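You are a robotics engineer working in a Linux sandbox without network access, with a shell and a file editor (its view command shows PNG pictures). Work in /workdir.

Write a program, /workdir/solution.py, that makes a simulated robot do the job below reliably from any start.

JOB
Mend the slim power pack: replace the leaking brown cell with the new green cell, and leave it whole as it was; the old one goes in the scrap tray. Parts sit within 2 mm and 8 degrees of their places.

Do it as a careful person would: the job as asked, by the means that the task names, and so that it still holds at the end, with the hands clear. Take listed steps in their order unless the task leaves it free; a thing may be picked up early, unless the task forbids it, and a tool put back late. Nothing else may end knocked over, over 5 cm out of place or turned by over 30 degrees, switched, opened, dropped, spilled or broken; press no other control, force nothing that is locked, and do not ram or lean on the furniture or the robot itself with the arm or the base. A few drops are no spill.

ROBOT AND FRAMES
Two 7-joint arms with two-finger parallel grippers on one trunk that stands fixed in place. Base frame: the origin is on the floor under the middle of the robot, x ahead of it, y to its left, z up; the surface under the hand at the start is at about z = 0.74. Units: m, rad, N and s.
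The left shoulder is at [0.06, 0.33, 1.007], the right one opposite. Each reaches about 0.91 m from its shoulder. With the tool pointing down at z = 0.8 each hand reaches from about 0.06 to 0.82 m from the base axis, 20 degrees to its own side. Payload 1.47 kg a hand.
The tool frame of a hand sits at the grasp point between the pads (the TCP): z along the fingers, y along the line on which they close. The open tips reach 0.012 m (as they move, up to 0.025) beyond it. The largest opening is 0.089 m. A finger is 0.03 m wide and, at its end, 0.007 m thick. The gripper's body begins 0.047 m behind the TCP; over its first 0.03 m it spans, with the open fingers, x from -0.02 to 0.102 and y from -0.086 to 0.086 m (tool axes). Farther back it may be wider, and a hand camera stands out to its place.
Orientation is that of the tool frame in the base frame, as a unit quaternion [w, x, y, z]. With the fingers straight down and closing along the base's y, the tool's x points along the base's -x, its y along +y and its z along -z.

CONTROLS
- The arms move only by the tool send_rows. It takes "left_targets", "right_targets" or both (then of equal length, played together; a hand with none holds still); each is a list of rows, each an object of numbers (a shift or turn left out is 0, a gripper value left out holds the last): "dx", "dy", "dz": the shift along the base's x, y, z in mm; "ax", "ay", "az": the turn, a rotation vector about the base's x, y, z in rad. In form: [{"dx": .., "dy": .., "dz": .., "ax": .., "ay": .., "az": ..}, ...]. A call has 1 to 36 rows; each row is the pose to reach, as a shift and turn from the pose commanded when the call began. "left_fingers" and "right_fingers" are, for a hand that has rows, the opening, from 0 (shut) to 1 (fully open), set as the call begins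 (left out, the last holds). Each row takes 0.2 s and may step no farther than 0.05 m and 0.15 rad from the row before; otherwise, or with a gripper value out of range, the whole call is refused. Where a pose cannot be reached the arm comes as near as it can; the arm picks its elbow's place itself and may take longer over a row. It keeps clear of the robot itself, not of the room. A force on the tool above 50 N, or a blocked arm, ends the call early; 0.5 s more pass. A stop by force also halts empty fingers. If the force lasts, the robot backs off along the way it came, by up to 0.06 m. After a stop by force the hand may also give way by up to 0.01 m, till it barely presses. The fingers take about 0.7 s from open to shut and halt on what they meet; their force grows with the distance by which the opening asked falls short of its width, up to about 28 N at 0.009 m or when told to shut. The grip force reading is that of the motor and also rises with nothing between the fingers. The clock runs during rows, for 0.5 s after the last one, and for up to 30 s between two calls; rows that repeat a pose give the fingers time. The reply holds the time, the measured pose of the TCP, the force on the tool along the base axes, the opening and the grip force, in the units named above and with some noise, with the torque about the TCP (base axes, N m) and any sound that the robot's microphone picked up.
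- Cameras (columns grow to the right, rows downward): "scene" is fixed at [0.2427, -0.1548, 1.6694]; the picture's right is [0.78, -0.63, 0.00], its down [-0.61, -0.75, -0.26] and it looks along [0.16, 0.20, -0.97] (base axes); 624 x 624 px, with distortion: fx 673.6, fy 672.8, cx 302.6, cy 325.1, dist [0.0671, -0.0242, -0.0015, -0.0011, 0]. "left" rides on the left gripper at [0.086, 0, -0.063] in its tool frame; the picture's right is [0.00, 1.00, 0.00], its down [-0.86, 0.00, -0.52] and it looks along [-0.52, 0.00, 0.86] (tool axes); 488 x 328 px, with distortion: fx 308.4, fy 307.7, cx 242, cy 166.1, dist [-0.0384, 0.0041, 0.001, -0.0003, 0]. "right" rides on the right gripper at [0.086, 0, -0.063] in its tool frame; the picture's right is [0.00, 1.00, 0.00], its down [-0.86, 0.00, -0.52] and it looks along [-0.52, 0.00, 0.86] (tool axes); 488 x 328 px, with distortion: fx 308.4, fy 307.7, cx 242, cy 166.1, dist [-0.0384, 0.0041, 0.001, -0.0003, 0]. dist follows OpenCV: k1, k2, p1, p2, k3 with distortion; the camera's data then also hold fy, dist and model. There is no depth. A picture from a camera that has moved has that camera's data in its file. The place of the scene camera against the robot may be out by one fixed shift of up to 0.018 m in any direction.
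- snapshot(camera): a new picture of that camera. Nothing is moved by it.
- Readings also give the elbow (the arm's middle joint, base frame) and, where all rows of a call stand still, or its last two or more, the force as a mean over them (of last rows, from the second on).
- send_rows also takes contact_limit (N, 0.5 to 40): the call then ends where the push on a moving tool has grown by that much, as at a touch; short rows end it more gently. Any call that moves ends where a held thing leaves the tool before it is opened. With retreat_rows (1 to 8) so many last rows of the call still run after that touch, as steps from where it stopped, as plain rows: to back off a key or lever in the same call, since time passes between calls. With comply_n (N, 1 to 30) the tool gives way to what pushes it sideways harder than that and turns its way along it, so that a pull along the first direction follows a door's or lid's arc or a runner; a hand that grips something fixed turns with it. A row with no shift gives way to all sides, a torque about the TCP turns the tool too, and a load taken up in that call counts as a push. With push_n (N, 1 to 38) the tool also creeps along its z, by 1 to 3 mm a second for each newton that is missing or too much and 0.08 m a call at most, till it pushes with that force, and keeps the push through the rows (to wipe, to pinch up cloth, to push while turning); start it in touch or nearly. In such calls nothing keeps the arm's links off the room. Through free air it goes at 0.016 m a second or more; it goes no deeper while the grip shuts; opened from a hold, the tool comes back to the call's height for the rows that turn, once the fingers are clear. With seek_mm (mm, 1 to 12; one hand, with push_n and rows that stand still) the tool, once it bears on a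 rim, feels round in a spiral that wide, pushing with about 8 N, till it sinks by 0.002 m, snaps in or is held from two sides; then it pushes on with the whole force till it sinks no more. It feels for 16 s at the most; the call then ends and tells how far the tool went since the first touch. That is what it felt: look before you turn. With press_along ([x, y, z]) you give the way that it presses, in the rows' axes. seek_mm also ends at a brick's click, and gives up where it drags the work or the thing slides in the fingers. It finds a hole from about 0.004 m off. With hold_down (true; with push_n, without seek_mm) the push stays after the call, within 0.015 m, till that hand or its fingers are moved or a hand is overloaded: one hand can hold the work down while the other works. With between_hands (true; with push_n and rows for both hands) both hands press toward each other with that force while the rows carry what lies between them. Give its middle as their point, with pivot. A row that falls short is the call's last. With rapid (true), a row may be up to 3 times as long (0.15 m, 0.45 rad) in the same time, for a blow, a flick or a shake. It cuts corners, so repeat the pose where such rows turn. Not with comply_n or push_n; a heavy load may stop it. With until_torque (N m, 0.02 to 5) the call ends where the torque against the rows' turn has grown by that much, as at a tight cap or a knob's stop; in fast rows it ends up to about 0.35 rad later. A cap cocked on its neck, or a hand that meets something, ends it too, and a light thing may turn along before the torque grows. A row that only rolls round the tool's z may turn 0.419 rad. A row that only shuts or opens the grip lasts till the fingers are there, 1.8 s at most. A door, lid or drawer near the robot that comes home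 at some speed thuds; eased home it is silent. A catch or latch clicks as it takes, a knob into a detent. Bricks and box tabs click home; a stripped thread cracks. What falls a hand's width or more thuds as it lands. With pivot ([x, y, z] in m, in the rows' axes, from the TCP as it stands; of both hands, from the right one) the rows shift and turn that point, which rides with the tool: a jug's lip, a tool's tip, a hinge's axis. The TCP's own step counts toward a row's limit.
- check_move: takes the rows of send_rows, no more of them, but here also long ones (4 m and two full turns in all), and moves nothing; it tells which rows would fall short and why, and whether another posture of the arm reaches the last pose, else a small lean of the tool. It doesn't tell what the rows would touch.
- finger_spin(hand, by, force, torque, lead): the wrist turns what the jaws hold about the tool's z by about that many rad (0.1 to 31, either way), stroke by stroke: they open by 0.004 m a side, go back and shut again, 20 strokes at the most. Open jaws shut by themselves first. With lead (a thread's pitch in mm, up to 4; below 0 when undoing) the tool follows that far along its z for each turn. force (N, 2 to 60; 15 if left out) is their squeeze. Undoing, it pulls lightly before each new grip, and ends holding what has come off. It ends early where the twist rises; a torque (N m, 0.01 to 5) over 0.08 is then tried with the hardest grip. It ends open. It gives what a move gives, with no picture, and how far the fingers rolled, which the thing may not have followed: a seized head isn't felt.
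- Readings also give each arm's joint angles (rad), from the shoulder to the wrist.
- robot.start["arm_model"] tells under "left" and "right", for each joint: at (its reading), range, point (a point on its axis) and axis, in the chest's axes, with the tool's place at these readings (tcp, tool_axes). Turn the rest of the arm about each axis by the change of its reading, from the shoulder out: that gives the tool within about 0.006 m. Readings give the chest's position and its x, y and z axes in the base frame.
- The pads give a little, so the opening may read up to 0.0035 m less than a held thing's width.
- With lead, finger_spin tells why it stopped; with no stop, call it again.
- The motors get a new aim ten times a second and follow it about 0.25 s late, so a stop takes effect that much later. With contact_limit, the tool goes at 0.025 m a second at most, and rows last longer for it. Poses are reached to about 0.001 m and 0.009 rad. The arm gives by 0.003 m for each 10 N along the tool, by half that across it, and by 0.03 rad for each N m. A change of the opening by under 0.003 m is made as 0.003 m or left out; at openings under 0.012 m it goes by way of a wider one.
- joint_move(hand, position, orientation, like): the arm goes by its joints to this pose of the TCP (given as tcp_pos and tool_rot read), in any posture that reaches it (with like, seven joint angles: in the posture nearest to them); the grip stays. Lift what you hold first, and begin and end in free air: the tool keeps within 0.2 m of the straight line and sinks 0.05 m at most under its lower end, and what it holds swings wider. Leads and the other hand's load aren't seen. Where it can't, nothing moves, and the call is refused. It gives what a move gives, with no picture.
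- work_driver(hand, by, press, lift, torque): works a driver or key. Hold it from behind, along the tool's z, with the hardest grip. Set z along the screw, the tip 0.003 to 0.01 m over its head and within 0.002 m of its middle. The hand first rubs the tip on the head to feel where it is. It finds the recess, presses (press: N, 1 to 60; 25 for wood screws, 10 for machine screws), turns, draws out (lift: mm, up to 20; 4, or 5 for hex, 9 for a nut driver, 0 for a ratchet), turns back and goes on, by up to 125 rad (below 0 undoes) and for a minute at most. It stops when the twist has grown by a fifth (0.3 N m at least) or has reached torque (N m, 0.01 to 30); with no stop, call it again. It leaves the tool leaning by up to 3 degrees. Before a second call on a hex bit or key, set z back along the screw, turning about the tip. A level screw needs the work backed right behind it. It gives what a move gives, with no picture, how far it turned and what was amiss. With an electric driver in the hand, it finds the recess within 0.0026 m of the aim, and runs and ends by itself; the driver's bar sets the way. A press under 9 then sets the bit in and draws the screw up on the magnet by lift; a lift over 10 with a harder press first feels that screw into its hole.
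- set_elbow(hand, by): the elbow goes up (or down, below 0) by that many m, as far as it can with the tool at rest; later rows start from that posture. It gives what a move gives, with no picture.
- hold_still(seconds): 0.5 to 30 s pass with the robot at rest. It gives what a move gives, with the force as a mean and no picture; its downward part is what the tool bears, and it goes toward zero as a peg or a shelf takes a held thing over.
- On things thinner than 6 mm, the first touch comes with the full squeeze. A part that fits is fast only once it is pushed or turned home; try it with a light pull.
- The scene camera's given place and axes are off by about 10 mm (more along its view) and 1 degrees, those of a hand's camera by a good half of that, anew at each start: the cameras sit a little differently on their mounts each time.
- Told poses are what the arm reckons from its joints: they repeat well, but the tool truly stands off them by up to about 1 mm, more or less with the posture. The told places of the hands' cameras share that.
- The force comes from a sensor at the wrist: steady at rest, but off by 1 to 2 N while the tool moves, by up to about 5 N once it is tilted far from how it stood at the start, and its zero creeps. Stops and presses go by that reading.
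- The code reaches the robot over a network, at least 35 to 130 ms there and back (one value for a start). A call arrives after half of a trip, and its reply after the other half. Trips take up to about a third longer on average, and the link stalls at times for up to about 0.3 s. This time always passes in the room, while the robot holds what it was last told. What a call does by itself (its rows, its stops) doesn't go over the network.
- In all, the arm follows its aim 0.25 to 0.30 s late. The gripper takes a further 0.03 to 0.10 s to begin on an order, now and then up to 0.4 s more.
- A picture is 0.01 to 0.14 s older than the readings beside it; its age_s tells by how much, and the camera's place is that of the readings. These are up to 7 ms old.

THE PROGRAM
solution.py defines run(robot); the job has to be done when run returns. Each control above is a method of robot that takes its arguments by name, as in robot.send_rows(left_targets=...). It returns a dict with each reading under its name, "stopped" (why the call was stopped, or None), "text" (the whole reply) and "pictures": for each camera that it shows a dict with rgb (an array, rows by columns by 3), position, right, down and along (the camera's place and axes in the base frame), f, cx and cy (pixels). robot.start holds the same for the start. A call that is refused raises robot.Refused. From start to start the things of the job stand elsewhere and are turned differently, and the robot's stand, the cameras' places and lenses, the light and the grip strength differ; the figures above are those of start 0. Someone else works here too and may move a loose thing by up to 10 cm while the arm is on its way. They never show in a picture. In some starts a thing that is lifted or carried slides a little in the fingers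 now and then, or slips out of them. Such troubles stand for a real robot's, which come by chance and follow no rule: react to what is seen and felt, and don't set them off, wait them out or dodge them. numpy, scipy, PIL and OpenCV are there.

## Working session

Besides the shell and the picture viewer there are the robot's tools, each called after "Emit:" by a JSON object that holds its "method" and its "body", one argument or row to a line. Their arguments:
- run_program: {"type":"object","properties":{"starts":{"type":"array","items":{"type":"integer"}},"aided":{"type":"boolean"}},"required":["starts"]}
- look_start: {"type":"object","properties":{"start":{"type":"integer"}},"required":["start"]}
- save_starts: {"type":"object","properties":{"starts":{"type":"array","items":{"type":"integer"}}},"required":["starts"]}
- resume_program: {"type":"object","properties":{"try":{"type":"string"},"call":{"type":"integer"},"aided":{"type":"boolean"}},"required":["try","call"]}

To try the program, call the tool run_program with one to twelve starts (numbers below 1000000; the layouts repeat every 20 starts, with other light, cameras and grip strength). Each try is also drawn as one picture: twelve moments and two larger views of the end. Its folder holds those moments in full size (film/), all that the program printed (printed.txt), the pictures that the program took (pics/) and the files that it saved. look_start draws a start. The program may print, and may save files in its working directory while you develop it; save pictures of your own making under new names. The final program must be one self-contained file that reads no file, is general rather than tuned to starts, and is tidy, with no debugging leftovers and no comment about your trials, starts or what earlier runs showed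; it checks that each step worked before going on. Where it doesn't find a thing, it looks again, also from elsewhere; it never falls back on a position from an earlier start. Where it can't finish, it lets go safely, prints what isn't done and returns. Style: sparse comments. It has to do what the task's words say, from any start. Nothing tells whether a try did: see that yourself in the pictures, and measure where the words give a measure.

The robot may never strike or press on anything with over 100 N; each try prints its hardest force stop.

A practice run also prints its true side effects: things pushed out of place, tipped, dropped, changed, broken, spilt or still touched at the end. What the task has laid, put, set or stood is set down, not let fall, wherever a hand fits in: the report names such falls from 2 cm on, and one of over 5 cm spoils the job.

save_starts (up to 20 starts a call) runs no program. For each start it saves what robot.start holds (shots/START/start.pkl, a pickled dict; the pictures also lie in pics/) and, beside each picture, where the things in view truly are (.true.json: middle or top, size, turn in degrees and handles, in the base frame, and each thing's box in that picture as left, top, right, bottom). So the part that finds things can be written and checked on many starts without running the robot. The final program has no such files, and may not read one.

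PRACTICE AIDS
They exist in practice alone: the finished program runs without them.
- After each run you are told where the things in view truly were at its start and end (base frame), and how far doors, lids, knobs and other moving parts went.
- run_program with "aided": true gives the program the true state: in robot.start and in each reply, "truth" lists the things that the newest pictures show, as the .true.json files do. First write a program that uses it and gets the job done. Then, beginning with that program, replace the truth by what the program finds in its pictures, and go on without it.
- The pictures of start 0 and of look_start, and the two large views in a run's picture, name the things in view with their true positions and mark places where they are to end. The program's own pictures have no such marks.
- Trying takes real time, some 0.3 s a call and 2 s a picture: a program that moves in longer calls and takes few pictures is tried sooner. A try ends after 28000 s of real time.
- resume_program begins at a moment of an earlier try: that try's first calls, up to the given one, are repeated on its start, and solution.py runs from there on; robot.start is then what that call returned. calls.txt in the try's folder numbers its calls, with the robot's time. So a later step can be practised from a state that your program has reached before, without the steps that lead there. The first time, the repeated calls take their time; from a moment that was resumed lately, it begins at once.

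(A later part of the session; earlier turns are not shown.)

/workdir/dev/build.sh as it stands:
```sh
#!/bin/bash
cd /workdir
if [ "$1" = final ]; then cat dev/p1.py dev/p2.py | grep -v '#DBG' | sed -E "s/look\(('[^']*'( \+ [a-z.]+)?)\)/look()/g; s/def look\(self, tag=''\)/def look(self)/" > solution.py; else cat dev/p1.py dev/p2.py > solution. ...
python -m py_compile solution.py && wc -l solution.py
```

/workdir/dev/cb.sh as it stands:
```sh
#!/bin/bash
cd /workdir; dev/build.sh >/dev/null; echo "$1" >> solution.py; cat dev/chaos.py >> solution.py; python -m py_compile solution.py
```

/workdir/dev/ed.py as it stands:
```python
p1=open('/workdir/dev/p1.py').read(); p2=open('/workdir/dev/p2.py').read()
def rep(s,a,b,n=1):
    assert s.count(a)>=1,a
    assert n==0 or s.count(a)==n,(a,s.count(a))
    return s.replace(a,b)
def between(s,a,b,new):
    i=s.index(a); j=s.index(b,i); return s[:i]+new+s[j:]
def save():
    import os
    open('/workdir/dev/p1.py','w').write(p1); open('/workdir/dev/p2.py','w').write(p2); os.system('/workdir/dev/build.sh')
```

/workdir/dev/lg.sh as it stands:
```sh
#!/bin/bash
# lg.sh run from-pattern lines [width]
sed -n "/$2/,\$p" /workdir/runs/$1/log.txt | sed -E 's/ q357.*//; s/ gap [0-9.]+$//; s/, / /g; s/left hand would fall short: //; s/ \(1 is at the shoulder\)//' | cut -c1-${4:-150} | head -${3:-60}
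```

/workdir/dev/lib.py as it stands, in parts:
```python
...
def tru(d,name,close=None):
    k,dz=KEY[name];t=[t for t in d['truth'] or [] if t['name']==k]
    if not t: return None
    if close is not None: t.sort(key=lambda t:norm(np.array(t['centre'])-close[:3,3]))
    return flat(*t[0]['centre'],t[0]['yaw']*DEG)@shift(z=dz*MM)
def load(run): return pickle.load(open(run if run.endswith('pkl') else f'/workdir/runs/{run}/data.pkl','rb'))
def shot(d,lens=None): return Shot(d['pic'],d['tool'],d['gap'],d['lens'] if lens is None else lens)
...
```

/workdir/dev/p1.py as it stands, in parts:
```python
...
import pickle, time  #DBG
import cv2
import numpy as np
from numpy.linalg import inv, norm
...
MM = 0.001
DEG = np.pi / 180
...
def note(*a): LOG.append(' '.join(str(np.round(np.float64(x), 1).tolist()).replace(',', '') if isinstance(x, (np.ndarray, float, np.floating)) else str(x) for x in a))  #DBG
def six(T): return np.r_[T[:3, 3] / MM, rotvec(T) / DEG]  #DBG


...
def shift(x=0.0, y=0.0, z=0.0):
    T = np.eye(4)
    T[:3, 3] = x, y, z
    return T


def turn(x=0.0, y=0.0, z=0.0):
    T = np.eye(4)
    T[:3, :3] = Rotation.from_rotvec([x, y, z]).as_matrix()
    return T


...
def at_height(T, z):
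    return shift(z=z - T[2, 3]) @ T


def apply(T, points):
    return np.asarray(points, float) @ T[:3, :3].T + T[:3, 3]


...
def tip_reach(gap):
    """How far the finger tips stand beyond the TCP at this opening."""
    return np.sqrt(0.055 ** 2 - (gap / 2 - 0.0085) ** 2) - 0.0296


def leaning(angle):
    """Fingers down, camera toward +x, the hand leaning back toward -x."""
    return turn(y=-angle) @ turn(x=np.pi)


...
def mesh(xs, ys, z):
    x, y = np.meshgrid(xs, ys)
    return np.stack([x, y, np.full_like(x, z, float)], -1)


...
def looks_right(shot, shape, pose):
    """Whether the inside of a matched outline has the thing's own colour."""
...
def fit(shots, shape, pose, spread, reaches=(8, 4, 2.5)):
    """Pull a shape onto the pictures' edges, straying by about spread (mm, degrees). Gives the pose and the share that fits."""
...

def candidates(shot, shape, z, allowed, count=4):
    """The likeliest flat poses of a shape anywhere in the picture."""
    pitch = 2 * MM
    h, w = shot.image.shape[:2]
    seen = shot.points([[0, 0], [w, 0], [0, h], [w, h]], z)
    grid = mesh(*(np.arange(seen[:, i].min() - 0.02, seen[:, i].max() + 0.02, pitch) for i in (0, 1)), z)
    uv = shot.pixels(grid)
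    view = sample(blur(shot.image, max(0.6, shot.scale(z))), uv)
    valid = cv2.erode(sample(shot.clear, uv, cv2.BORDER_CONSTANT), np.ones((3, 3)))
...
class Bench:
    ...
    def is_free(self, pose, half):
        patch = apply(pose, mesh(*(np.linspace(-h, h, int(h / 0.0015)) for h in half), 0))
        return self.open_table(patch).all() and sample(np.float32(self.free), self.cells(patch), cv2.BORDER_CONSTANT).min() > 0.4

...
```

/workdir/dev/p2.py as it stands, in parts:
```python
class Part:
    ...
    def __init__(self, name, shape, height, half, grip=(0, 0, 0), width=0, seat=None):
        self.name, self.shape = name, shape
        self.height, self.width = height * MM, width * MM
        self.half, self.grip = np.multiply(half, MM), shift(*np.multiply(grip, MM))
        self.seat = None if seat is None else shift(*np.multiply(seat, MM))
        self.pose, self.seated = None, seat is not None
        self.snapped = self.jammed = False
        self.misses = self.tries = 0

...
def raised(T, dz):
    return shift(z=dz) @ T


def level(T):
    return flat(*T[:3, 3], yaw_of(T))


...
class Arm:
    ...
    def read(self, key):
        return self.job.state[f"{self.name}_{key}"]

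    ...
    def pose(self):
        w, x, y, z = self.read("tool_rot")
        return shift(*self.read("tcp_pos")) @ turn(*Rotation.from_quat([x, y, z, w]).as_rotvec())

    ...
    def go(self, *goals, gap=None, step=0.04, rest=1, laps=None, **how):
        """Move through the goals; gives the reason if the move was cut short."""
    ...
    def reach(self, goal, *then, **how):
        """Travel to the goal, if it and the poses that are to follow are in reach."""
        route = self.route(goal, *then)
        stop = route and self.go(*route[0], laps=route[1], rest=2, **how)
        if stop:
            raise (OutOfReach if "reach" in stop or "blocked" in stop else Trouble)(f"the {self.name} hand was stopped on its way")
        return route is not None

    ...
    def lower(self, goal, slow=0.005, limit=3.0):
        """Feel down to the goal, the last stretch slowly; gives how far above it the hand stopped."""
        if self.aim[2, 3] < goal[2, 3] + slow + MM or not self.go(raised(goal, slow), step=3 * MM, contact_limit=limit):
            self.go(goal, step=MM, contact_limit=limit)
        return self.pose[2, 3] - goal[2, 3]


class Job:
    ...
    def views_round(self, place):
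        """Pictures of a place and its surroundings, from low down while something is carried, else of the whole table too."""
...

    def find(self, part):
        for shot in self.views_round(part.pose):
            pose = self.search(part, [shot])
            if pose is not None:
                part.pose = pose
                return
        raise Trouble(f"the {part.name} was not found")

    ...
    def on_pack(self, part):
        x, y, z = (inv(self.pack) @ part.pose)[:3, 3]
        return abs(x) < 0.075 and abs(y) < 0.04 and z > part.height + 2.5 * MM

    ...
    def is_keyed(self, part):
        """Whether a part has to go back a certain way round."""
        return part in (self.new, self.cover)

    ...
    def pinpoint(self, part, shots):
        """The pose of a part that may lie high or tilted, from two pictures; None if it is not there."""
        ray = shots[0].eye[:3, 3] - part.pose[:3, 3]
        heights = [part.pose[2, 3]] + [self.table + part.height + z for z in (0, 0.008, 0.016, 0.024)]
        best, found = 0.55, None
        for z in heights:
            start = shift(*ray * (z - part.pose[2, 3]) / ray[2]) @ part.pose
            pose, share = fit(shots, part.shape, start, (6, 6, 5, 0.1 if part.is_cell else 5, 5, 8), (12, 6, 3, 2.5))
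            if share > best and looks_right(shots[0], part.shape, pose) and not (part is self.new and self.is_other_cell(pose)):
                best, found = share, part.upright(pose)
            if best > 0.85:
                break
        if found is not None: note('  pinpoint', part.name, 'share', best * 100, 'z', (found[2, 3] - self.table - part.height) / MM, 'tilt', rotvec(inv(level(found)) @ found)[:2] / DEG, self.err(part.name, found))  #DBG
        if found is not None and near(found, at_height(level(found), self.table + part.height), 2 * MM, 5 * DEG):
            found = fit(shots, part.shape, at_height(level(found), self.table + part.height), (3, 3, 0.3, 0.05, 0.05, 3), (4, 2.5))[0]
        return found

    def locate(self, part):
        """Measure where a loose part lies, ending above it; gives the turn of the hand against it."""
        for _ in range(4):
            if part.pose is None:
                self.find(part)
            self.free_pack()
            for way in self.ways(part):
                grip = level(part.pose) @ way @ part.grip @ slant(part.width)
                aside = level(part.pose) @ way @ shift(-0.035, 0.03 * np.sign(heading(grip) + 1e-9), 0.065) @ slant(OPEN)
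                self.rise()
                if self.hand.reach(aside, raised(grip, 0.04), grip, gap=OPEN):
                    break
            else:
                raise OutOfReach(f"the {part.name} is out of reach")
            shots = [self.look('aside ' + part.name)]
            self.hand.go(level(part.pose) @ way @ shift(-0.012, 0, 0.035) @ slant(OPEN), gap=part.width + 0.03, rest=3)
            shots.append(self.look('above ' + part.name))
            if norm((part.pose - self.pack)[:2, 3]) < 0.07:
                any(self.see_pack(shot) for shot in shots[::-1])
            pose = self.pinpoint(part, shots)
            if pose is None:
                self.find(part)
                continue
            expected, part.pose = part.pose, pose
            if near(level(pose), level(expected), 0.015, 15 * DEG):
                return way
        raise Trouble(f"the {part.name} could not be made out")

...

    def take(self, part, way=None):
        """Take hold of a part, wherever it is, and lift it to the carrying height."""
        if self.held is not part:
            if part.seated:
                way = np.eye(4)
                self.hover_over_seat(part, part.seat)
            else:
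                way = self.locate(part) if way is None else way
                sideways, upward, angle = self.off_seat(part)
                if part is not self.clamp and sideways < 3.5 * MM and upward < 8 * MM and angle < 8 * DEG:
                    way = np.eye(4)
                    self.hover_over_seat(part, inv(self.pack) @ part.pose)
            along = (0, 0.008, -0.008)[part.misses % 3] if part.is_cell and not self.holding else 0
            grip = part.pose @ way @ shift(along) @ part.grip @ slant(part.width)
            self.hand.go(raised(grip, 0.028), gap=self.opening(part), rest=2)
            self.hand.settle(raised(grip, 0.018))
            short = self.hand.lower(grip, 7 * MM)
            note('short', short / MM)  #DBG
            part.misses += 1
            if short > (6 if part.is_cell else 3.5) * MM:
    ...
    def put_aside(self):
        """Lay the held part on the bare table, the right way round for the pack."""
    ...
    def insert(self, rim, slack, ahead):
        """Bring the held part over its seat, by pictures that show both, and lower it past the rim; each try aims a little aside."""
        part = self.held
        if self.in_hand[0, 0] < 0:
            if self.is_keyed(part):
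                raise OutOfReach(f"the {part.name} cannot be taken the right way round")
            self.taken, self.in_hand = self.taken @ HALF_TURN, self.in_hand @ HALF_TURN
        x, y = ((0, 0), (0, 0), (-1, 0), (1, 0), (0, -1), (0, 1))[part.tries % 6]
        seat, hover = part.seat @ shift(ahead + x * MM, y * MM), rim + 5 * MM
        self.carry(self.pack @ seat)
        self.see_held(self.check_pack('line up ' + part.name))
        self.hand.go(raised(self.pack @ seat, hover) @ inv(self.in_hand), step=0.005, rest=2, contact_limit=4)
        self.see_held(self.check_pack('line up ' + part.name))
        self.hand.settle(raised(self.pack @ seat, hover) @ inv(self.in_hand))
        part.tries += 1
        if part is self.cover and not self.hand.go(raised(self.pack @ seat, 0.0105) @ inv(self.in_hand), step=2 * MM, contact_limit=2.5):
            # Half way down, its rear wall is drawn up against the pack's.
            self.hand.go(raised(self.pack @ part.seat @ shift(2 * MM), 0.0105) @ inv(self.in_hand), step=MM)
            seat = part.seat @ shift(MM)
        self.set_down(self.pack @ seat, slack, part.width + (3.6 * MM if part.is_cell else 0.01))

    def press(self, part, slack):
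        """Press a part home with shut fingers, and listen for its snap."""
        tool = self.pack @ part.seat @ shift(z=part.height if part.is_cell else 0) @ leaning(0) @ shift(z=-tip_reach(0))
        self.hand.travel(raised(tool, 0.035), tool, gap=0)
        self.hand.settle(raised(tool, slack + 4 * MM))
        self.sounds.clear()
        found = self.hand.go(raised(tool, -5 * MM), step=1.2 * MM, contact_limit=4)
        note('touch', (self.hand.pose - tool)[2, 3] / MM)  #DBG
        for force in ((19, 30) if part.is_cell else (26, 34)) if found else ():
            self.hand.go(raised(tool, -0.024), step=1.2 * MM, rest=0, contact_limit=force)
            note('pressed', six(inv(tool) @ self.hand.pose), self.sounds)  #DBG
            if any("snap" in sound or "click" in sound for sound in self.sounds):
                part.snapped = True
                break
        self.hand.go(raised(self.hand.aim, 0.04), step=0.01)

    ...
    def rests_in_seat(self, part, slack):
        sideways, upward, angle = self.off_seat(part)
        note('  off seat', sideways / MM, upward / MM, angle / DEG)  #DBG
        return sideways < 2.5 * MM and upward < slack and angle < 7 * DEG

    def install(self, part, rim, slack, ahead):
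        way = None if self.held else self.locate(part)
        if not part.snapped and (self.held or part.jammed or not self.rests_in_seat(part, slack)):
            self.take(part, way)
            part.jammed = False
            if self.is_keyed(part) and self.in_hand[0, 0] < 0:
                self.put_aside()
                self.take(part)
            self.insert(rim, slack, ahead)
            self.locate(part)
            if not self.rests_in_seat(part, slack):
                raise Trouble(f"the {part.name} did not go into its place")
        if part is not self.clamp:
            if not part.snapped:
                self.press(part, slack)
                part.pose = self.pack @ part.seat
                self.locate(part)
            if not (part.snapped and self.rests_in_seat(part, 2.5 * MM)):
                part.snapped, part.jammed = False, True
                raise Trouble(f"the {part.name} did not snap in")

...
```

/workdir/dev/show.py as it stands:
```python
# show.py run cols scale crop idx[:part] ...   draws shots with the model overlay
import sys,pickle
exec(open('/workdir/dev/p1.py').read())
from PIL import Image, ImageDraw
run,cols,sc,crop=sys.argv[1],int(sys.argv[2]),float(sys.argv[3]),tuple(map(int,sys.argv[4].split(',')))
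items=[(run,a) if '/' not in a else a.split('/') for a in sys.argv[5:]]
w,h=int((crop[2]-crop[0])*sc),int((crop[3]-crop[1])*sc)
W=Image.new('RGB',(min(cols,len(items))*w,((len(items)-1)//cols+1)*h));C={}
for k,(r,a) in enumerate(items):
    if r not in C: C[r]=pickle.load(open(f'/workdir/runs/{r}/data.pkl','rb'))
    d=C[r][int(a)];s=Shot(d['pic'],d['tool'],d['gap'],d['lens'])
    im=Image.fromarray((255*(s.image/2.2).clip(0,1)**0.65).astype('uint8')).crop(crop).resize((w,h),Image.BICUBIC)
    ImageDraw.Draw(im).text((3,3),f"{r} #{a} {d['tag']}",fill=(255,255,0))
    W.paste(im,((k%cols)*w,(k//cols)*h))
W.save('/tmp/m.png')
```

```bash
cd /workdir; grep -h pinpoint runs/026_*/log.txt | awk '{n=$2; if($3=="cell"){s=$5}else{s=$4}; printf "%s:%d ", n, s} END{print ""}'; cat > /tmp/e.py <<'E'
exec(open('/workdir/dev/ed.py').read())
p2=between(p2,"        heights = [part.pose[2, 3]] + [self.table","            pose, share = fit(shots, part.shape, start, (6, 6, 5",'''        rises = [self.table + part.height + z - part.pose[2, 3] for z in (0, 0.008, 0.016, 0.024)]
        moves = [(0, 0, 0)] + [ray * rise / ray[2] for rise in rises] + [(0, 0, rise) for rise in rises[1:3]]
        best, found = 0.55, None
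        for start in (shift(*move) @ part.pose @ shift(x) for x in (0, -0.007, 0.007) for move in moves):
''')
p2=rep(p2,"            if best > 0.85:\n                break","            if best > 0.8:\n                break")
p2=rep(p2,"self.snapped = self.jammed = False","self.snapped = self.askew = False")
p2=rep(p2,"x, y = ((0, 0), (0, 0), (-1, 0), (1, 0), (0, -1), (0, 1))[part.tries % 6]","x, y = ((0, 0), (0, 0), (0, 0), (-1, 0), (1, 0), (0, -1), (0, 1))[part.tries % 7]")
p2=rep(p2,"        part.tries += 1\n","        part.tries += 1\n        part.askew = part.tries % 2 == 0\n")
p2=rep(p2,"part.width + (3.6 * MM if part.is_cell else 0.01))\n","part.width + (3.6 * MM if part.is_cell else 0.01))\n        part.askew = False\n")
p2=between(p2,"        found = self.hand.go(raised(tool, -5 * MM)","            self.hand.go(raised(tool, -0.024)",'''        touched = self.hand.go(raised(tool, -5 * MM), step=1.2 * MM, contact_limit=4)
        note('touch', (self.hand.pose - tool)[2, 3] / MM)  #DBG
        entered = touched and (self.hand.pose - tool)[2, 3] < (6.5 if part.is_cell else 3.2) * MM
        for force in ((19, 30) if part.is_cell else (26, 34)) if entered else ():
''')
p2=rep(p2,"upward < slack and angle < 7 * DEG","upward < slack and angle < 4.5 * DEG")
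p2=between(p2,"        if not part.snapped and (self.held or part.jammed","            self.insert(rim, slack, ahead)",'''        if not part.snapped and (self.held or part.askew or not self.rests_in_seat(part, slack)):
            part.askew |= self.held is None and self.on_pack(part)
            self.take(part, way)
            if part.askew or self.is_keyed(part) and self.in_hand[0, 0] < 0:
                # A fresh grip from the flat table sits true and the right way round.
                self.put_aside()
                part.askew = False
                self.take(part)
''')
p2=rep(p2,"part.snapped, part.jammed = False, True","part.snapped, part.askew = False, True")
save()
E
python /tmp/e.py; grep -n jammed dev/p2.py; dev/cb.sh "SEED=0;PROB=0.8;DIST=[0,8,15,22,30,40];WHO=['cover','clamp','old cell','new cell']"
```

```text
new:94 new:96 new:87 clamp:100 clamp:100 cover:100 cover:99 cover:100 new:93 new:94 new:94 clamp:100 clamp:100 cover:99 cover:100 cover:100 new:93 new:94 new:96 new:97 clamp:100 clamp:100 cover:94 cover:95 cover:95 new:92 new:89 new:86 clamp:100 clamp:100 cover:97 cover:99 cover:97 new:100 new:97 new:98 clamp:100 clamp:100 cover:98 cover:95 cover:96 new:100 new:97 new:98 new:100 clamp:100 clamp:100 cover:99 cover:100 cover:100 new:94 new:95 new:95 clamp:100 clamp:100 cover:100 cover:100 cover:100 new:94 new:96 new:95 clamp:100 clamp:100 cover:99 cover:93 cover:98 
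1294 solution.py
```

```bash
cd /workdir; sed -i 's/            if best > 0.8:/            if best > 0.85:/' dev/p2.py; dev/cb.sh "SEED=0;PROB=0.8;DIST=[0,8,15,22,30,40];WHO=['cover','clamp','old cell','new cell']"
```

```text
(no output)
```

Emit:
{"method": "run_program", "body": {
  "starts": [25,27,29,30,31,33],
  "aided": true
}}

```text
start 25: the program ran to its end; ended at 443 s after 325 calls; force stops 0; side effects: none; picture: runs/028_start25/film.png
truly, at the start (base frame, m): slim power pack middle [0.594, -0.083, 0.753], turned -62.0 degrees; green cell middle [0.478, 0.274, 0.748], turned 180.0 degrees; cell cover middle [0.586, -0.068, 0.757], turned -62.0 degrees; w scrap top [0.461, 0.065, 0.744], turned -25.0 degrees; cell rest middle [0.525, 0.2, 0.75], turned -90.0 degrees; scrap tray middle [0.461, 0.065, 0.755], turned -25.0 degrees; black charging insert middle [0.475, 0.455, 0.756], turned -107.0 degrees; brass thumb nut middle [0.585, 0.468, 0.755], turned 90.0 degrees; nut board middle [0.585, 0.495, 0.747], turned -90.0 degrees
truly, at the end (base frame, m): slim power pack middle [0.6, -0.086, 0.753], turned -61.0 degrees; cell cover middle [0.592, -0.071, 0.757], turned -61.0 degrees; leaking brown cell middle [0.46, 0.062, 0.752], turned -25.0 degrees; w scrap top [0.461, 0.065, 0.744], turned -25.0 degrees; leaflet middle [0.804, -0.048, 0.873], turned -84.0 degrees; scrap tray middle [0.461, 0.065, 0.755], turned -25.0 degrees; cell rest middle [0.525, 0.2, 0.75], turned -90.0 degrees
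CHAOS drop cover [-0.8 -27.6 29.0]
the left hand was stopped on its way  82.0
CHAOS drop clamp [-8.5 5.5 23.3]
the left hand was stopped on its way  313.5
The pack is mended and the old cell is in the scrap tray.

start 27: the program ran to its end; ended at 613 s after 463 calls; force stops 0; side effects: none; picture: runs/028_start27/film.png
truly, at the start (base frame, m): slim power pack middle [0.51, 0.17, 0.753], turned -97.0 degrees; green cell middle [0.482, 0.308, 0.748], turned -102.0 degrees; cell cover middle [0.512, 0.187, 0.757], turned -97.0 degrees; w scrap top [0.361, 0.011, 0.744], turned -63.0 degrees; cell rest middle [0.425, 0.3, 0.75], turned -90.0 degrees; brass thumb nut middle [0.485, 0.568, 0.755], turned 90.0 degrees; leaflet middle [0.689, -0.008, 0.873], turned -86.0 degrees; scrap tray middle [0.361, 0.011, 0.755], turned -63.0 degrees; nut board middle [0.485, 0.595, 0.747], turned -90.0 degrees; brass thumb nut middle [0.485, 0.622, 0.755], turned 90.0 degrees
truly, at the end (base frame, m): slim power pack middle [0.512, 0.165, 0.753], turned -96.0 degrees; cell cover middle [0.513, 0.182, 0.757], turned -96.0 degrees; leaking brown cell middle [0.359, 0.019, 0.752], turned 117.0 degrees; w scrap top [0.361, 0.011, 0.744], turned -63.0 degrees; cell rest middle [0.425, 0.3, 0.75], turned -90.0 degrees; leaflet middle [0.689, -0.008, 0.873], turned -86.0 degrees; scrap tray middle [0.361, 0.011, 0.755], turned -63.0 degrees; ink refill middle [0.405, -0.45, 0.797], turned -90.0 degrees; refill board middle [0.405, -0.48, 0.757], turned -90.0 degrees; brass thumb nut middle [0.485, 0.568, 0.755], turned 90.0 degrees; black charging insert middle [0.375, 0.555, 0.756], turned -107.0 degrees; nut board middle [0.485, 0.595, 0.747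], turned -90.0 degrees
CHAOS drop clamp [-12.8 3.9 23.2]
the left hand was stopped on its way  106.8
CHAOS drop old cell [9.9 -5.7 32.3]
the left hand was stopped on its way  208.7
CHAOS drop new cell [-32.5 -8.6 32.3]
the left hand was stopped on its way  293.3
CHAOS drop clamp [-23.6 6.9 23.3]
the left hand was stopped on its way  374.0
CHAOS drop cover [2.1 -9.6 29.2]
the left hand was stopped on its way  487.2
the fingers met something beside the cover 509.3
the fingers met something beside the cover 524.1
The pack is mended and the old cell is in the scrap tray.

start 29: the program ran to its end; ended at 292 s after 199 calls; force stops 0; side effects: none; picture: runs/028_start29/film.png
truly, at the start (base frame, m): slim power pack middle [0.443, -0.051, 0.753], turned -65.0 degrees; green cell middle [0.621, 0.073, 0.748], turned -53.0 degrees; cell cover middle [0.435, -0.036, 0.757], turned -65.0 degrees; w scrap top [0.525, -0.19, 0.744], turned -90.0 degrees; cell rest middle [0.525, 0.25, 0.75], turned -90.0 degrees; scrap tray middle [0.525, -0.19, 0.755], turned -90.0 degrees; ink refill middle [0.505, -0.5, 0.797], turned -90.0 degrees; refill board middle [0.505, -0.53, 0.757], turned -90.0 degrees; refill spring middle [0.505, -0.56, 0.754], turned -90.0 degrees
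truly, at the end (base frame, m): slim power pack middle [0.442, -0.053, 0.753], turned -64.0 degrees; cell clamp middle [0.435, -0.039, 0.758], turned -64.0 degrees; green cell middle [0.446, -0.033, 0.752], turned -64.0 degrees; green cell middle [0.621, 0.073, 0.748], turned -53.0 degrees; cell cover middle [0.49, -0.011, 0.75], turned -67.0 degrees; leaking brown cell middle [0.423, -0.044, 0.752], turned -64.0 degrees; w scrap top [0.525, -0.19, 0.744], turned -90.0 degrees; scrap tray middle [0.525, -0.19, 0.755], turned -90.0 degrees; cell rest middle [0.525, 0.25, 0.75], turned -90.0 degrees; leaflet middle [0.808, -0.05, 0.873], turned -85.0 degrees; ink refill middle [0.505, -0.5, 0.797], turned -90.0 degrees; refill board middle [0.505, -0.53, 0.757], turned -90.0 degrees
CHAOS drop cover [-0.9 37.4 29.1]
the left hand was stopped on its way  83.9
the fingers met something beside the cover 131.2
the fingers met something beside the cover 146.0
the fingers met something beside the cover 161.3
Stopped because the fingers met something beside the cover. Not done: take the cover off; take the clamp out; tell the cells apart; put the old cell in the scrap tray; fit the new cell; put the clamp back; put the cover back.

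start 30: the program ran to its end; ended at 583 s after 440 calls; force stops 0; side effects: none; picture: runs/028_start30/film.png
truly, at the start (base frame, m): slim power pack middle [0.534, -0.025, 0.753], turned -137.0 degrees; green cell middle [0.399, 0.036, 0.748], turned -50.0 degrees; cell cover middle [0.546, -0.013, 0.757], turned -137.0 degrees; w scrap top [0.376, 0.135, 0.744], turned -92.0 degrees; scrap tray middle [0.376, 0.135, 0.755], turned -92.0 degrees; cell rest middle [0.475, 0.3, 0.75], turned -90.0 degrees; leaflet middle [0.736, 0.069, 0.873], turned -89.0 degrees
truly, at the end (base frame, m): slim power pack middle [0.539, -0.028, 0.753], turned -121.0 degrees; cell cover middle [0.548, -0.014, 0.757], turned -121.0 degrees; leaking brown cell middle [0.374, 0.135, 0.752], turned -92.0 degrees; w scrap top [0.376, 0.135, 0.744], turned -92.0 degrees; leaflet middle [0.736, 0.069, 0.873], turned -89.0 degrees; scrap tray middle [0.376, 0.135, 0.755], turned -92.0 degrees; ink refill middle [0.455, -0.45, 0.797], turned -90.0 degrees; cell rest middle [0.475, 0.3, 0.75], turned -90.0 degrees; refill board middle [0.455, -0.48, 0.757], turned -90.0 degrees
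CHAOS drop cover [-5.2 -12.3 29.1]
the left hand was stopped on its way  86.0
CHAOS drop clamp [-0.1 -0.1 7.8]
the clamp slipped out of the fingers  171.9
CHAOS drop old cell [2.2 -17.9 32.0]
the left hand was stopped on its way  255.2
the fingers met something beside the old c 274.2
the place is out of the left hand's reach  325.0
CHAOS drop clamp [31.6 -7.6 23.2]
the left hand was stopped on its way  435.4
The pack is mended and the old cell is in the scrap tray.

start 31: the program ran to its end; ended at 516 s after 384 calls; force stops 0; side effects: none; picture: runs/028_start31/film.png
truly, at the start (base frame, m): slim power pack middle [0.393, -0.096, 0.753], turned -82.0 degrees; green cell middle [0.332, 0.031, 0.748], turned -84.0 degrees; cell cover middle [0.391, -0.079, 0.757], turned -82.0 degrees; w scrap top [0.529, 0.182, 0.744], turned -74.0 degrees; scrap tray middle [0.529, 0.182, 0.755], turned -74.0 degrees; leaflet middle [0.703, 0.145, 0.873], turned -91.0 degrees; cell rest middle [0.425, 0.3, 0.75], turned -90.0 degrees; ink refill middle [0.405, -0.45, 0.797], turned -90.0 degrees; refill board middle [0.405, -0.48, 0.757], turned -90.0 degrees
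truly, at the end (base frame, m): slim power pack middle [0.393, -0.096, 0.753], turned -83.0 degrees; cell clamp middle [0.391, -0.079, 0.759], turned -83.0 degrees; green cell middle [0.403, -0.078, 0.752], turned -83.0 degrees; green cell middle [0.332, 0.031, 0.748], turned -84.0 degrees; cell cover middle [0.43, -0.075, 0.767], turned -81.0 degrees; leaking brown cell middle [0.378, -0.081, 0.752], turned -83.0 degrees; ink refill middle [0.405, -0.45, 0.797], turned -90.0 degrees; refill board middle [0.405, -0.48, 0.757], turned -90.0 degrees; leaflet middle [0.703, 0.145, 0.873], turned -91.0 degrees; scrap tray middle [0.529, 0.182, 0.755], turned -74.0 degrees
CHAOS drop cover [-0.5 20.0 29.0]
the left hand was stopped on its way  87.5
the fingers met something beside the cover 120.6
the fingers met something beside the cover 133.5
the cover was not found  172.5
Stopped because the cover was not found. Not done: take the cover off; take the clamp out; tell the cells apart; put the old cell in the scrap tray; fit the new cell; put the clamp back; put the cover back.

start 33: the program ran to its end; ended at 297 s after 234 calls; force stops 0; side effects: none; picture: runs/028_start33/film.png
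truly, at the start (base frame, m): slim power pack middle [0.467, -0.014, 0.753], turned -134.0 degrees; green cell middle [0.523, 0.261, 0.748], turned 150.0 degrees; cell cover middle [0.48, -0.001, 0.757], turned -134.0 degrees; w scrap top [0.439, -0.157, 0.744], turned -168.0 degrees; scrap tray middle [0.439, -0.157, 0.755], turned -168.0 degrees; cell rest middle [0.464, 0.118, 0.75], turned -78.0 degrees; leaflet middle [0.7, -0.062, 0.873], turned -93.0 degrees; black charging insert middle [0.375, 0.405, 0.756], turned -107.0 degrees
truly, at the end (base frame, m): slim power pack middle [0.469, -0.014, 0.753], turned -134.0 degrees; cell clamp middle [0.435, 0.012, 0.746], turned -121.0 degrees; green cell middle [0.489, -0.012, 0.752], turned -134.0 degrees; green cell middle [0.523, 0.261, 0.748], turned 150.0 degrees; cell cover middle [0.372, 0.032, 0.75], turned -128.0 degrees; leaking brown cell middle [0.471, 0.006, 0.752], turned -134.0 degrees; w scrap top [0.439, -0.157, 0.744], turned -168.0 degrees; cell rest middle [0.464, 0.118, 0.75], turned -78.0 degrees; scrap tray middle [0.439, -0.157, 0.755], turned -168.0 degrees; leaflet middle [0.7, -0.062, 0.873], turned -93.0 degrees; black charging insert middle [0.375, 0.405, 0.756], turned -107.0 degrees; brass thumb nut middle [0.485, 0.418, 0.755], turned 90.0 degrees
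CHAOS drop cover [4.4 -26.6 29.0]
the left hand was stopped on its way  81.1
CHAOS drop clamp [0.0 -19.0 23.2]
the left hand was stopped on its way  169.3
the fingers met something beside the clamp 199.5
the fingers met something beside the clamp 208.8
the fingers met something beside the clamp 218.2
Stopped because the fingers met something beside the clamp. Not done: take the clamp out; tell the cells apart; put the old cell in the scrap tray; fit the new cell; put the clamp back; put the cover back.
```

```bash
cd /workdir; dev/lg.sh 028_start29 'CHAOS' 26 170; echo; dev/lg.sh 028_start31 'CHAOS' 45 170; echo; dev/lg.sh 028_start33 'CHAOS drop clamp' 22 170
```

```text
CHAOS drop cover [-0.9 37.4 29.1]
 stop left the held thing left the tool [0.3 -0.3 0.0]
TROUBLE the left hand was stopped on its way [(' pack' [0.444 -0.051 0.753] -64.0 0) (' cell' [0.621 0.073 0.748] -53.0 0) ('cover' [0.436 -0.036 0.787] -64.0 0)]
awkward 0.0
#13 aside cover t 94.9
#14 above cover t 96.7
  pack [0.1 -0.2 -0.0] 6 err [-0.9 0.0 0.1 -0.3] tilt 0
#15 round t 102.7
search cover 62.0 
#16 round t 105.9
search cover 62.0 
#17 round t 109.8
search cover 86.5 err [-7.7 -4.0 15.9 1.8] tilt 0
#18 aside cover t 113.5
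#19 above cover t 115.3
  pack [0.3 0.4 0.0] 6 err [-0.6 0.4 0.1 -0.3] tilt 0
  pinpoint cover share 72.3 z 2.0 tilt [-0.3 -5.4] err [-1.5 -0.2 1.5 -0.5] tilt 0
#20 aside cover t 120.8
#21 above cover t 122.5
  pack [-0.1 -0.2 0.0] 6 err [-0.7 0.1 0.1 -0.3] tilt 0
  pinpoint cover share 80.9 z 1.6 tilt [1.5 -3.9] err [-1.3 -0.4 1.2 -0.5] tilt 0
 stop left touch's [0.4 -0.3 -0.1]
short 14.1
TROUBLE the fingers met something beside the cover [(' pack' [0.444 -0.051 0.753] -64.0 0) ('clamp' [0.437 -0.036 0.759] -64.0 0) (' cell' [0.448 -0.031 0.752] -64.0 0) (
awkward 0.0
#22 aside cover t 134.4

CHAOS drop cover [-0.5 20.0 29.0]
 stop left the held thing left the tool [-1.4 -0.5 3.2]
TROUBLE the left hand was stopped on its way [(' pack' [0.393 -0.095 0.754] -83.0 0) (' cell' [0.332 0.031 0.748] -84.0 0) ('cover' [0.39 -0.079 0.786] -83.0 0)]
 stop left the held thing left the tool; the commanded pose is now the measured one [0.0 -0.4 0.5]
awkward 0.0
#13 aside cover t 97.7
#14 above cover t 99.5
  pack [-0.5 0.5 0.1] 6 err [0.3 -0.6 0.9 0.4] tilt 0
#15 round t 105.6
search cover 70.0 err [0.2 1.1 -15.3 0.6] tilt 32
#16 aside cover t 108.5
#17 above cover t 110.2
  pack [0.4 0.1 -0.1] 6 err [0.7 -0.5 0.9 0.3] tilt 0
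  pinpoint cover share 65.3 z 3.0 tilt [-13.7 -0.3] err [-0.2 1.5 -7.6 0.5] tilt 32
 stop left touch's [-0.3 -0.3 0.7]
short 4.1
TROUBLE the fingers met something beside the cover [(' pack' [0.393 -0.095 0.753] -83.0 0) ('clamp' [0.391 -0.079 0.759] -83.0 0) (' cell' [0.403 -0.078 0.752] -83.0 0) (
awkward 0.0
#18 aside cover t 124.2
#19 above cover t 126.0
  pack [-0.2 -0.0 0.2] 6 err [-0.5 -0.4 0.9 0.5] tilt 0
  pinpoint cover share 90.2 z 7.2 tilt [-35.7 -0.3] err [-0.3 6.8 -3.4 -0.4] tilt 32
 stop left touch's [0.3 -0.6 0.0]
short 14.3
TROUBLE the fingers met something beside the cover [(' pack' [0.393 -0.096 0.753] -83.0 0) ('clamp' [0.391 -0.079 0.759] -83.0 0) (' cell' [0.403 -0.078 0.752] -83.0 0) (
awkward 0.0
#20 aside cover t 137.5
#21 above cover t 139.3
  pack [0.2 -0.1 -0.1] 6 err [-0.3 -0.6 0.9 0.4] tilt 0
#22 round t 145.8
search cover 62.0 
#23 round t 148.9
search cover 62.0 
#24 round t 152.4
search cover 62.0 
#25 round t 155.7
search cover 62.0 
#26 round t 159.4
search cover 62.0 
#27 survey t 164.4
#28 survey t 167.1
#29 survey t 169.8
#30 survey t 172.5
search cover 62.0 
search cover 62.0 

CHAOS drop clamp [0.0 -19.0 23.2]
 stop left the held thing left the tool [-0.2 0.2 -0.5]
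TROUBLE the left hand was stopped on its way [(' pack' [0.469 -0.014 0.753] -134.0 0) ('clamp' [0.48 -0.004 0.782] -134.0 2) (' cell' [0.489 -0.012 0.752] -134.0 0) (' ce
awkward 0.0
#24 aside clamp t 180.0
#25 above clamp t 181.7
  pack [-0.0 -0.2 -0.1] 6 err [0.3 1.3 1.4 0.0] tilt 0
#26 round t 188.7
search clamp 86.8 err [0.7 0.1 -2.3 179.5] tilt 11
#27 aside clamp t 192.4
#28 above clamp t 194.2
  pack [0.0 -0.1 0.2] 6 err [0.3 1.3 1.4 0.3] tilt 0
  pinpoint clamp share 100.0 z 0.3 tilt [-11.4 0.7] err [0.2 -0.4 0.8 -178.9] tilt 11
 stop left touch's [0.4 -0.3 1.8]
short 16.5
TROUBLE the fingers met something beside the clamp [(' pack' [0.469 -0.014 0.753] -134.0 0) ('clamp' [0.435 0.012 0.746] -121.0 11) (' cell' [0.489 -0.012 0.752] -134.0 0
 miss left [-1.3 1.2 -1.0 0.1 -0.1 0.0]
awkward 0.0
#29 aside clamp t 202.8
#30 above clamp t 204.5
  pack [0.2 0.0 -0.1] 6 err [0.5 1.3 1.4 0.2] tilt 0
  pinpoint clamp share 100.0 z -0.6 tilt [-12.6 0.2] err [0.1 -0.7 -0.1 -178.8] tilt 11
```

```bash
cd /workdir; python dev/show.py 028_start29 3 1 0,0,488,328 14 20 21 028_start31/14 028_start31/18 028_start31/21 028_start33/27 028_start33/28 028_start31/22
```

```text
(no output)
```

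View /tmp/m.png

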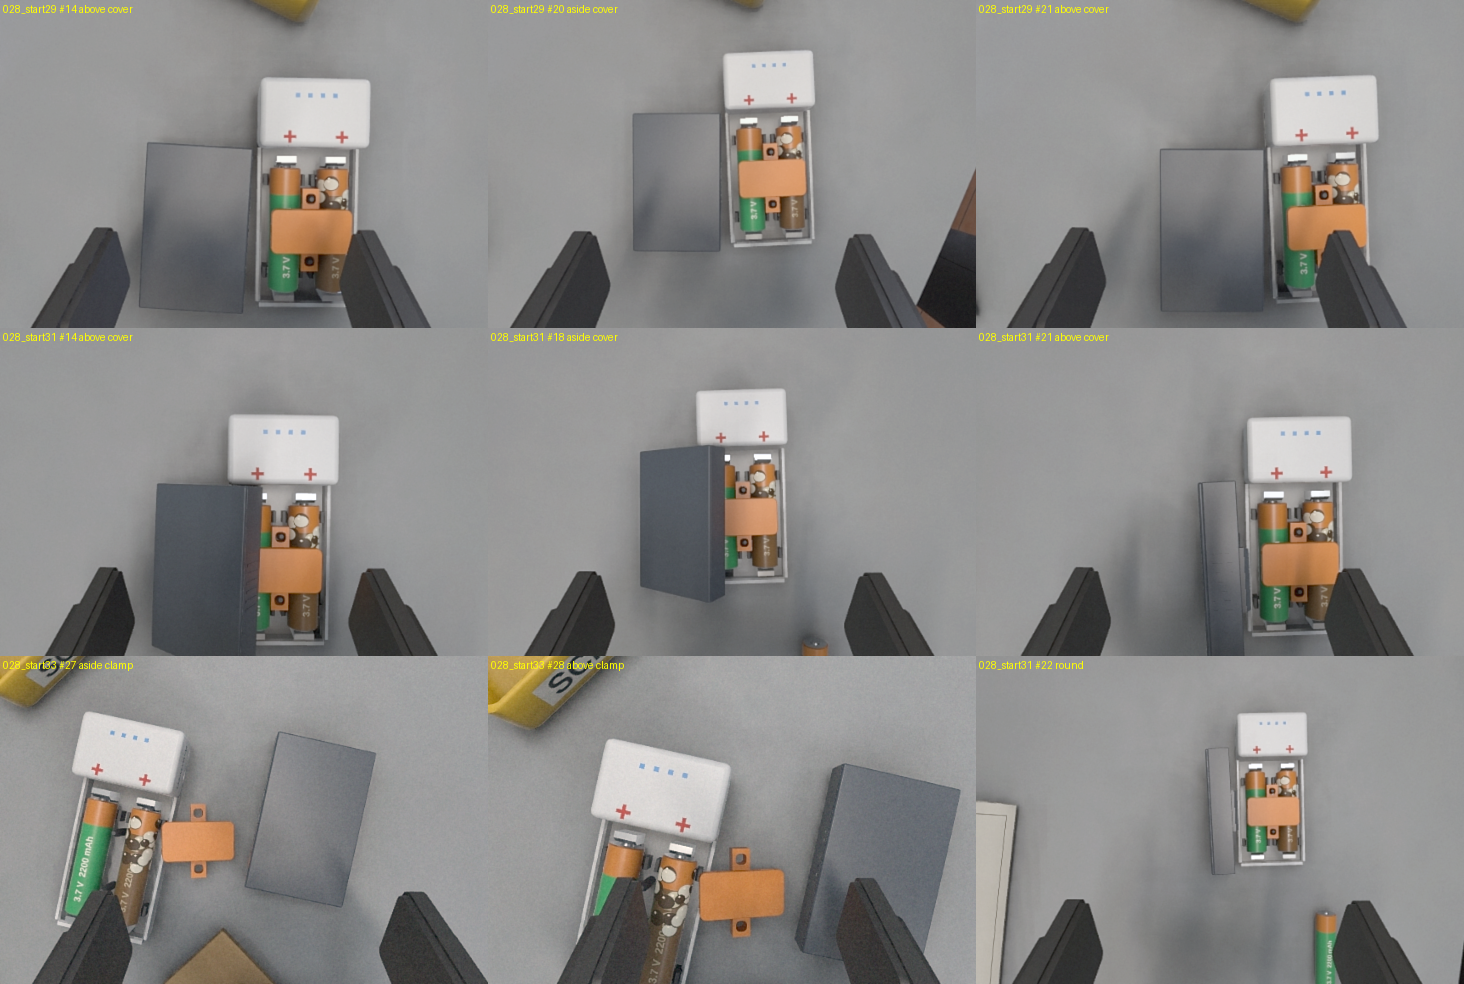

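```bash
cd /workdir; cat dev/resume.py; grep -n snapshot runs/028_start31/calls.txt | sed -n 12,20p | cut -c1-150; grep -l "left the tool\|slipped" runs/0[12]*/log.txt
```

```text
# resume.py run shot experiment.py : build solution.py that restores the job as it was at that shot
import sys,pickle,base64,re
run,i,exp=sys.argv[1],int(sys.argv[2]),sys.argv[3]
D=pickle.load(open(f'runs/{run}/data.pkl','rb'));d=D[i]
st={k:d[k] for k in('lens','pack','held','in_hand')}
calls=[int(l.split()[0]) for l in open(f'runs/{run}/calls.txt') if 'snapshot' in l]
print('resume at call',calls[i]-1,'or',calls[i])
src=open('dev/p1.py').read()+open('dev/p2.py').read()
src+=f'''
import base64
def run(robot):
    robot.start=robot.hold_still(seconds=0.5)
    job=Job(robot);st=pickle.loads(base64.b64decode({base64.b64encode(pickle.dumps(st))!r}))
    job.lens,job.pack,job.in_hand=st['lens'],st['pack'],st['in_hand'];job.table=job.pack[2,3]
    job.held={{p.name:p for p in(job.cover,job.clamp,job.old,job.new)}}.get(st['held'])
    try: experiment(job)
    except Exception:
        import traceback; note(traceback.format_exc()); print(LOG[-1][-600:])
    pickle.dump(job.dump, open('data.pkl', 'wb')); open('log.txt', 'w').write('\\n'.join(LOG) + '\\n')
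'''+open(exp).read()
open('solution.py','w').write(src)
46:46 67.8 s snapshot
56:56 82.9 s snapshot
69:69 97.8 s snapshot
71:71 99.6 s snapshot
74:74 105.7 s snapshot
77:77 108.6 s snapshot
79:79 110.3 s snapshot
87:87 124.3 s snapshot
89:89 126.1 s snapshot
runs/025_start16/log.txt
runs/027_start24/log.txt
runs/027_start25/log.txt
runs/027_start26/log.txt
runs/027_start32/log.txt
runs/028_start25/log.txt
runs/028_start27/log.txt
runs/028_start29/log.txt
runs/028_start30/log.txt
runs/028_start31/log.txt
runs/028_start33/log.txt
```

```bash
cd /workdir; cat > /tmp/t1.py <<'E'
exec(open('/workdir/dev/lib.py').read())
import time
for run,ids,y0 in (('028_start31',(13,14),20),('028_start29',(13,14),37)):
    D=load(run)
    shots=[shot(D[i]) for i in ids]
    pack=D[ids[1]]['pack']; print(run,six(inv(pack)@tru(D[ids[1]],'cover')))
    for dy in (0,12,24):
      for roll,z in ((0,20),(0,30),(-30,28)):
        start=pack@shift(-17*MM,(y0+dy)*MM,z*MM)@turn(x=roll*DEG)
        t=time.time();pose,share=fit(shots,cover_shape,start,(6,6,5,5,5,8),(12,6,3,2.5))
        print(dy,roll,z,six(inv(pack)@pose).round(1),round(share,2),looks_right(shots[0],cover_shape,pose),looks_right(shots[1],cover_shape,pose),round(time.time()-t,2))
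    for i in range(13,18):
        s=shot(D[i])
        for pose in candidates(s,cover_shape,0.76,lambda g:g[...,0]>0):
            p,share=fit([s],cover_shape,pose,(5,5,6,.3,.3,6))
            print('  cand',i,six(inv(pack)@pose)[[0,1,5]].round(),six(inv(pack)@p)[[0,1,2,5]].round(),round(share,2),looks_right(s,cover_shape,p))
E
python /tmp/t1.py
```

```text
028_start31 [-17.23  37.51  30.57   0.     0.    -2.37]
0 0 20 [-14.6  15.4  12.5   0.2  -1.    0.2] 0.36 False False 0.25
0 0 30 [-17.1  16.9  31.7   7.6   3.7   2.5] 0.3 False False 0.26
0 -30 28 [-17.2  20.8  36.3 -23.    1.5  -0.1] 0.24 False False 0.21
12 0 20 [-17.   33.5  29.3  -3.5   5.2   0.3] 0.48 True True 0.2
12 0 30 [-17.2  34.9  30.2 -10.9   4.    0.1] 0.48 True True 0.19
12 -30 28 [-18.1  32.9  34.3 -31.9  -2.   -1. ] 0.32 True True 0.15
24 0 20 [-16.2  39.3  20.7 -13.1   3.4  -0.3] 0.45 True True 0.25
24 0 30 [-18.1  39.6  37.7   1.3  -2.4  -1.7] 0.5 True True 0.18
24 -30 28 [-17.6  44.4  27.5 -35.1   0.1  -1.9] 0.92 True True 0.17
  cand 13 [-16.  41. 178.] [-13.  44.  -0. 178.] 0.68 True
  cand 13 [ -42.   24. -107.] [ -43.   24.   17. -107.] 0.23 False
  cand 13 [ -2.  39. 178.] [ -3.  44.  -0. 178.] 0.57 True
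  cand 13 [-28.  41. 178.] [-30.  45.   0. 178.] 0.64 True
  cand 14 [-16.  38. 178.] [-18.  38.  17. 178.] 0.76 True
  cand 14 [ -4.  39. 178.] [ -8.  38.  17. 178.] 0.59 True
  cand 14 [ 10.  39. 178.] [ 12.  37.  17. 178.] 0.45 True
  cand 14 [-30.  40. 178.] [-30.  39.  17. 178.] 0.73 True
  cand 15 [-17.  39. 178.] [-17.  39.  15. 178.] 0.69 True
  cand 15 [-30.  39. 178.] [-30.  39.  15. 178.] 0.55 True
  cand 15 [ -5.  40. 178.] [ -8.  38.  15. 178.] 0.64 True
  cand 15 [-38.  22.  88.] [-34.  21.  26.  89.] 0.52 False
  cand 16 [-16.  40. 178.] [-15.  40.  11. 178.] 0.65 True
  cand 16 [-28.  40. 178.] [-27.  40.  11. 178.] 0.6 True
  cand 16 [-40.  39. 178.] [-40.  41.  11. 178.] 0.49 True
  cand 16 [ -2.  38. 178.] [ -1.  39.  11. 178.] 0.56 True
  cand 17 [-16.  38. 178.] [-17.  37.  22. 178.] 0.89 True
  cand 17 [ 0. 22. 93.] [-1. 21. 19. 90.] 0.51 False
  cand 17 [ -2.  36. 178.] [ -2.  37.  22. 178.] 0.51 True
  cand 17 [-17.  61. 178.] [-17.  60.  19. 178.] 0.15 True
028_start29 [-15.08  58.59  20.45   0.     0.    -2.69]
0 0 20 [-16.4  32.2  22.6  -2.2  -2.2   0.2] 0.36 False False 0.15
0 0 30 [-16.4  32.4  23.   -2.5  -2.6   0. ] 0.35 False False 0.14
0 -30 28 [-16.7  37.   25.8 -26.4  -0.2  -0.4] 0.3 False False 0.23
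12 0 20 [-17.1  55.2  23.3  -1.4  -6.5  -0.9] 0.6 True True 0.18
12 0 30 [-17.2  55.2  23.5  -1.8  -6.9  -1. ] 0.61 True True 0.17
12 -30 28 [-16.7  42.2  23.4  -4.9  -4.1  -0.6] 0.39 True True 0.21
24 0 20 [-15.9  58.7  19.3   0.4   0.8  -2.7] 0.81 True True 0.15
24 0 30 [-15.9  58.7  19.4   0.5   0.6  -2.7] 0.81 True True 0.16
24 -30 28 [-16.4  57.5  23.4 -13.1  -4.   -0.5] 0.54 True True 0.24
  cand 13 [-15.  54. 179.] [ -16.   55.   22. -180.] 0.55 True
  cand 13 [-12.   6. 179.] [ -11.    4.   25. -180.] 0.63 False
  cand 13 [-15.  68. 174.] [-16.  63.  19. 177.] 0.41 True
  cand 13 [-40.  49.  69.] [-41.  49.  20.  66.] 0.13 True
  cand 14 [-14.  57. 179.] [-16.  59.  20. 177.] 0.78 True
  cand 14 [-32.  61.  89.] [-32.  63.  20.  87.] 0.34 True
  cand 14 [-16.  -4. 179.] [ -16.   -3.   19. -180.] 0.64 False
  cand 14 [ -9.   6. 179.] [-11.   5.  20. 178.] 0.61 False
  cand 15 [ -7.   5. 179.] [ -7.   5.  24. 180.] 0.55 False
  cand 15 [-14.  -5. 179.] [-14.  -3.  15. 180.] 0.78 False
  cand 15 [ -24.  178. -171.] [ -21.  179.   21. -169.] 0.29 True
  cand 15 [-36.  46.  84.] [-35.  46.   9.  87.] 0.48 False
  cand 16 [125.  25.  64.] [130.  24.  19.  64.] 0.45 False
  cand 16 [ -9.   5. 179.] [-10.   4.  22. 180.] 0.68 False
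  cand 16 [-17.  -4. 179.] [-21.  -3.  18. 180.] 0.65 False
  cand 16 [102.  -1. 179.] [102.  -3.  14. 180.] 0.25 False
  cand 17 [-161. -113.   64.] [-161. -113.   25.   62.] 0.22 False
  cand 17 [-22.  56. 179.] [-23.  55.  36. 179.] 0.86 True
  cand 17 [-40.  46.  89.] [-35.  45.  12.  88.] 0.48 False
  cand 17 [-27.  -4. 179.] [ -18.   -3.   13. -180.] 0.71 False
```

```bash
cd /workdir; cat > /tmp/e.py <<'E'
exec(open('/workdir/dev/ed.py').read())
p1=rep(p1,"def candidates(shot, shape, z, allowed, count=4):","def candidates(shot, shape, z, allowed, count=7):")
p2=rep(p2,'''            if pose is None:
                self.find(part)
                continue
''','''            if pose is None:
                self.find(part, shots[::-1])
                continue
''')
p2=rep(p2,'''    def find(self, part):
        for shot in self.views_round(part.pose):
''','''    def find(self, part, shots=()):
        for shot in chain(shots, self.views_round(part.pose)):
''')
p1=rep(p1,"import cv2\n","from itertools import chain\n\nimport cv2\n")
p2=rep(p2,'''        best, found = 0.55, None
        for start in (shift(*move) @ part.pose @ shift(x) for x in (0, -0.007, 0.007) for move in moves):
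''','''        starts = [shift(*move) @ part.pose @ shift(x) for x in (0, -0.007, 0.007) for move in moves]
        if not part.is_cell:
            leaning_on = at_height(level(part.pose), self.table + part.height + 0.008)
            starts += [leaning_on @ shift(y=s * y) @ turn(x=-s * 32 * DEG) for s in (-1, 1) for y in (0, 0.007)]
        best, found = 0.55, None
        for start in starts:
''')
p2=rep(p2,'''    def take(self, part, way=None):''','''    def crowded(self, part):
        """Whether a loose part leans on the pack, or lies too close to it or to something else for the fingers."""
        pose = inv(self.pack) @ level(part.pose)
        if abs(pose[0, 3]) < 0.06 and abs(pose[1, 3]) < (0.012 if part is self.cover else 0.024):
            return False
        sides = np.outer([-1, 1], part.width / 2 + np.array([0.004, 0.014])).ravel()
        fingers = abs(apply(pose, mesh(np.linspace(-0.025, 0.025, 5), sides, 0)))
        return part.misses % 3 == 2 or ((fingers[..., 0] < 0.061) & (fingers[..., 1] < 0.027)).any()

    def drag_clear(self, part, way):
        """Draw a part out on to the bare table with the shut fingers on its top; a cell goes along its axis."""
        start, steps = level(part.pose) @ way, np.arange(-0.12, 0.121, 0.01)
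        tip = shift(z=part.height if part.is_cell else 0) @ leaning(0) @ shift(z=-tip_reach(0))
        moves = mesh(steps, [0] if part.is_cell else steps, 0).reshape(-1, 3)
        for move in sorted(moves[norm(moves, axis=1) > 0.025], key=norm):
            goal = start @ shift(*move)
            if (self.bench.is_free(at_height(goal, self.table), part.half + [0.008, 0.022])
                    and self.hand.reach(raised(start @ tip, 0.025), start @ tip, goal @ tip, gap=0)):
                if self.hand.lower(raised(start @ tip, -0.012), 0.025, 2) < MM:
                    break
                note('drag', part.name, move / MM, (self.hand.pose - start @ tip)[2, 3] / MM)  #DBG
                self.hand.go(at_height(goal @ tip, self.hand.aim[2, 3]), step=4 * MM, push_n=3)
                note('dragged', six(inv(goal @ tip) @ self.hand.pose), np.array(self.hand.read('ft_force')))  #DBG
                self.hand.aim, part.pose = self.hand.pose, at_height(goal, self.table + part.height)
                break
        self.hand.go(raised(self.hand.aim, 0.008), step=2 * MM, rest=0)

    def take(self, part, way=None):''')
p2=rep(p2,'''                way = self.locate(part) if way is None else way
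''','''                way = self.locate(part) if way is None else way
                if self.crowded(part):
                    self.drag_clear(part, way)
                    way = self.locate(part)
''')
save()
E
python /tmp/e.py; dev/cb.sh "SEED=0;PROB=0.8;DIST=[0,8,15,22,30,40];WHO=['cover','clamp','old cell','new cell']"
```

```text
1330 solution.py
```

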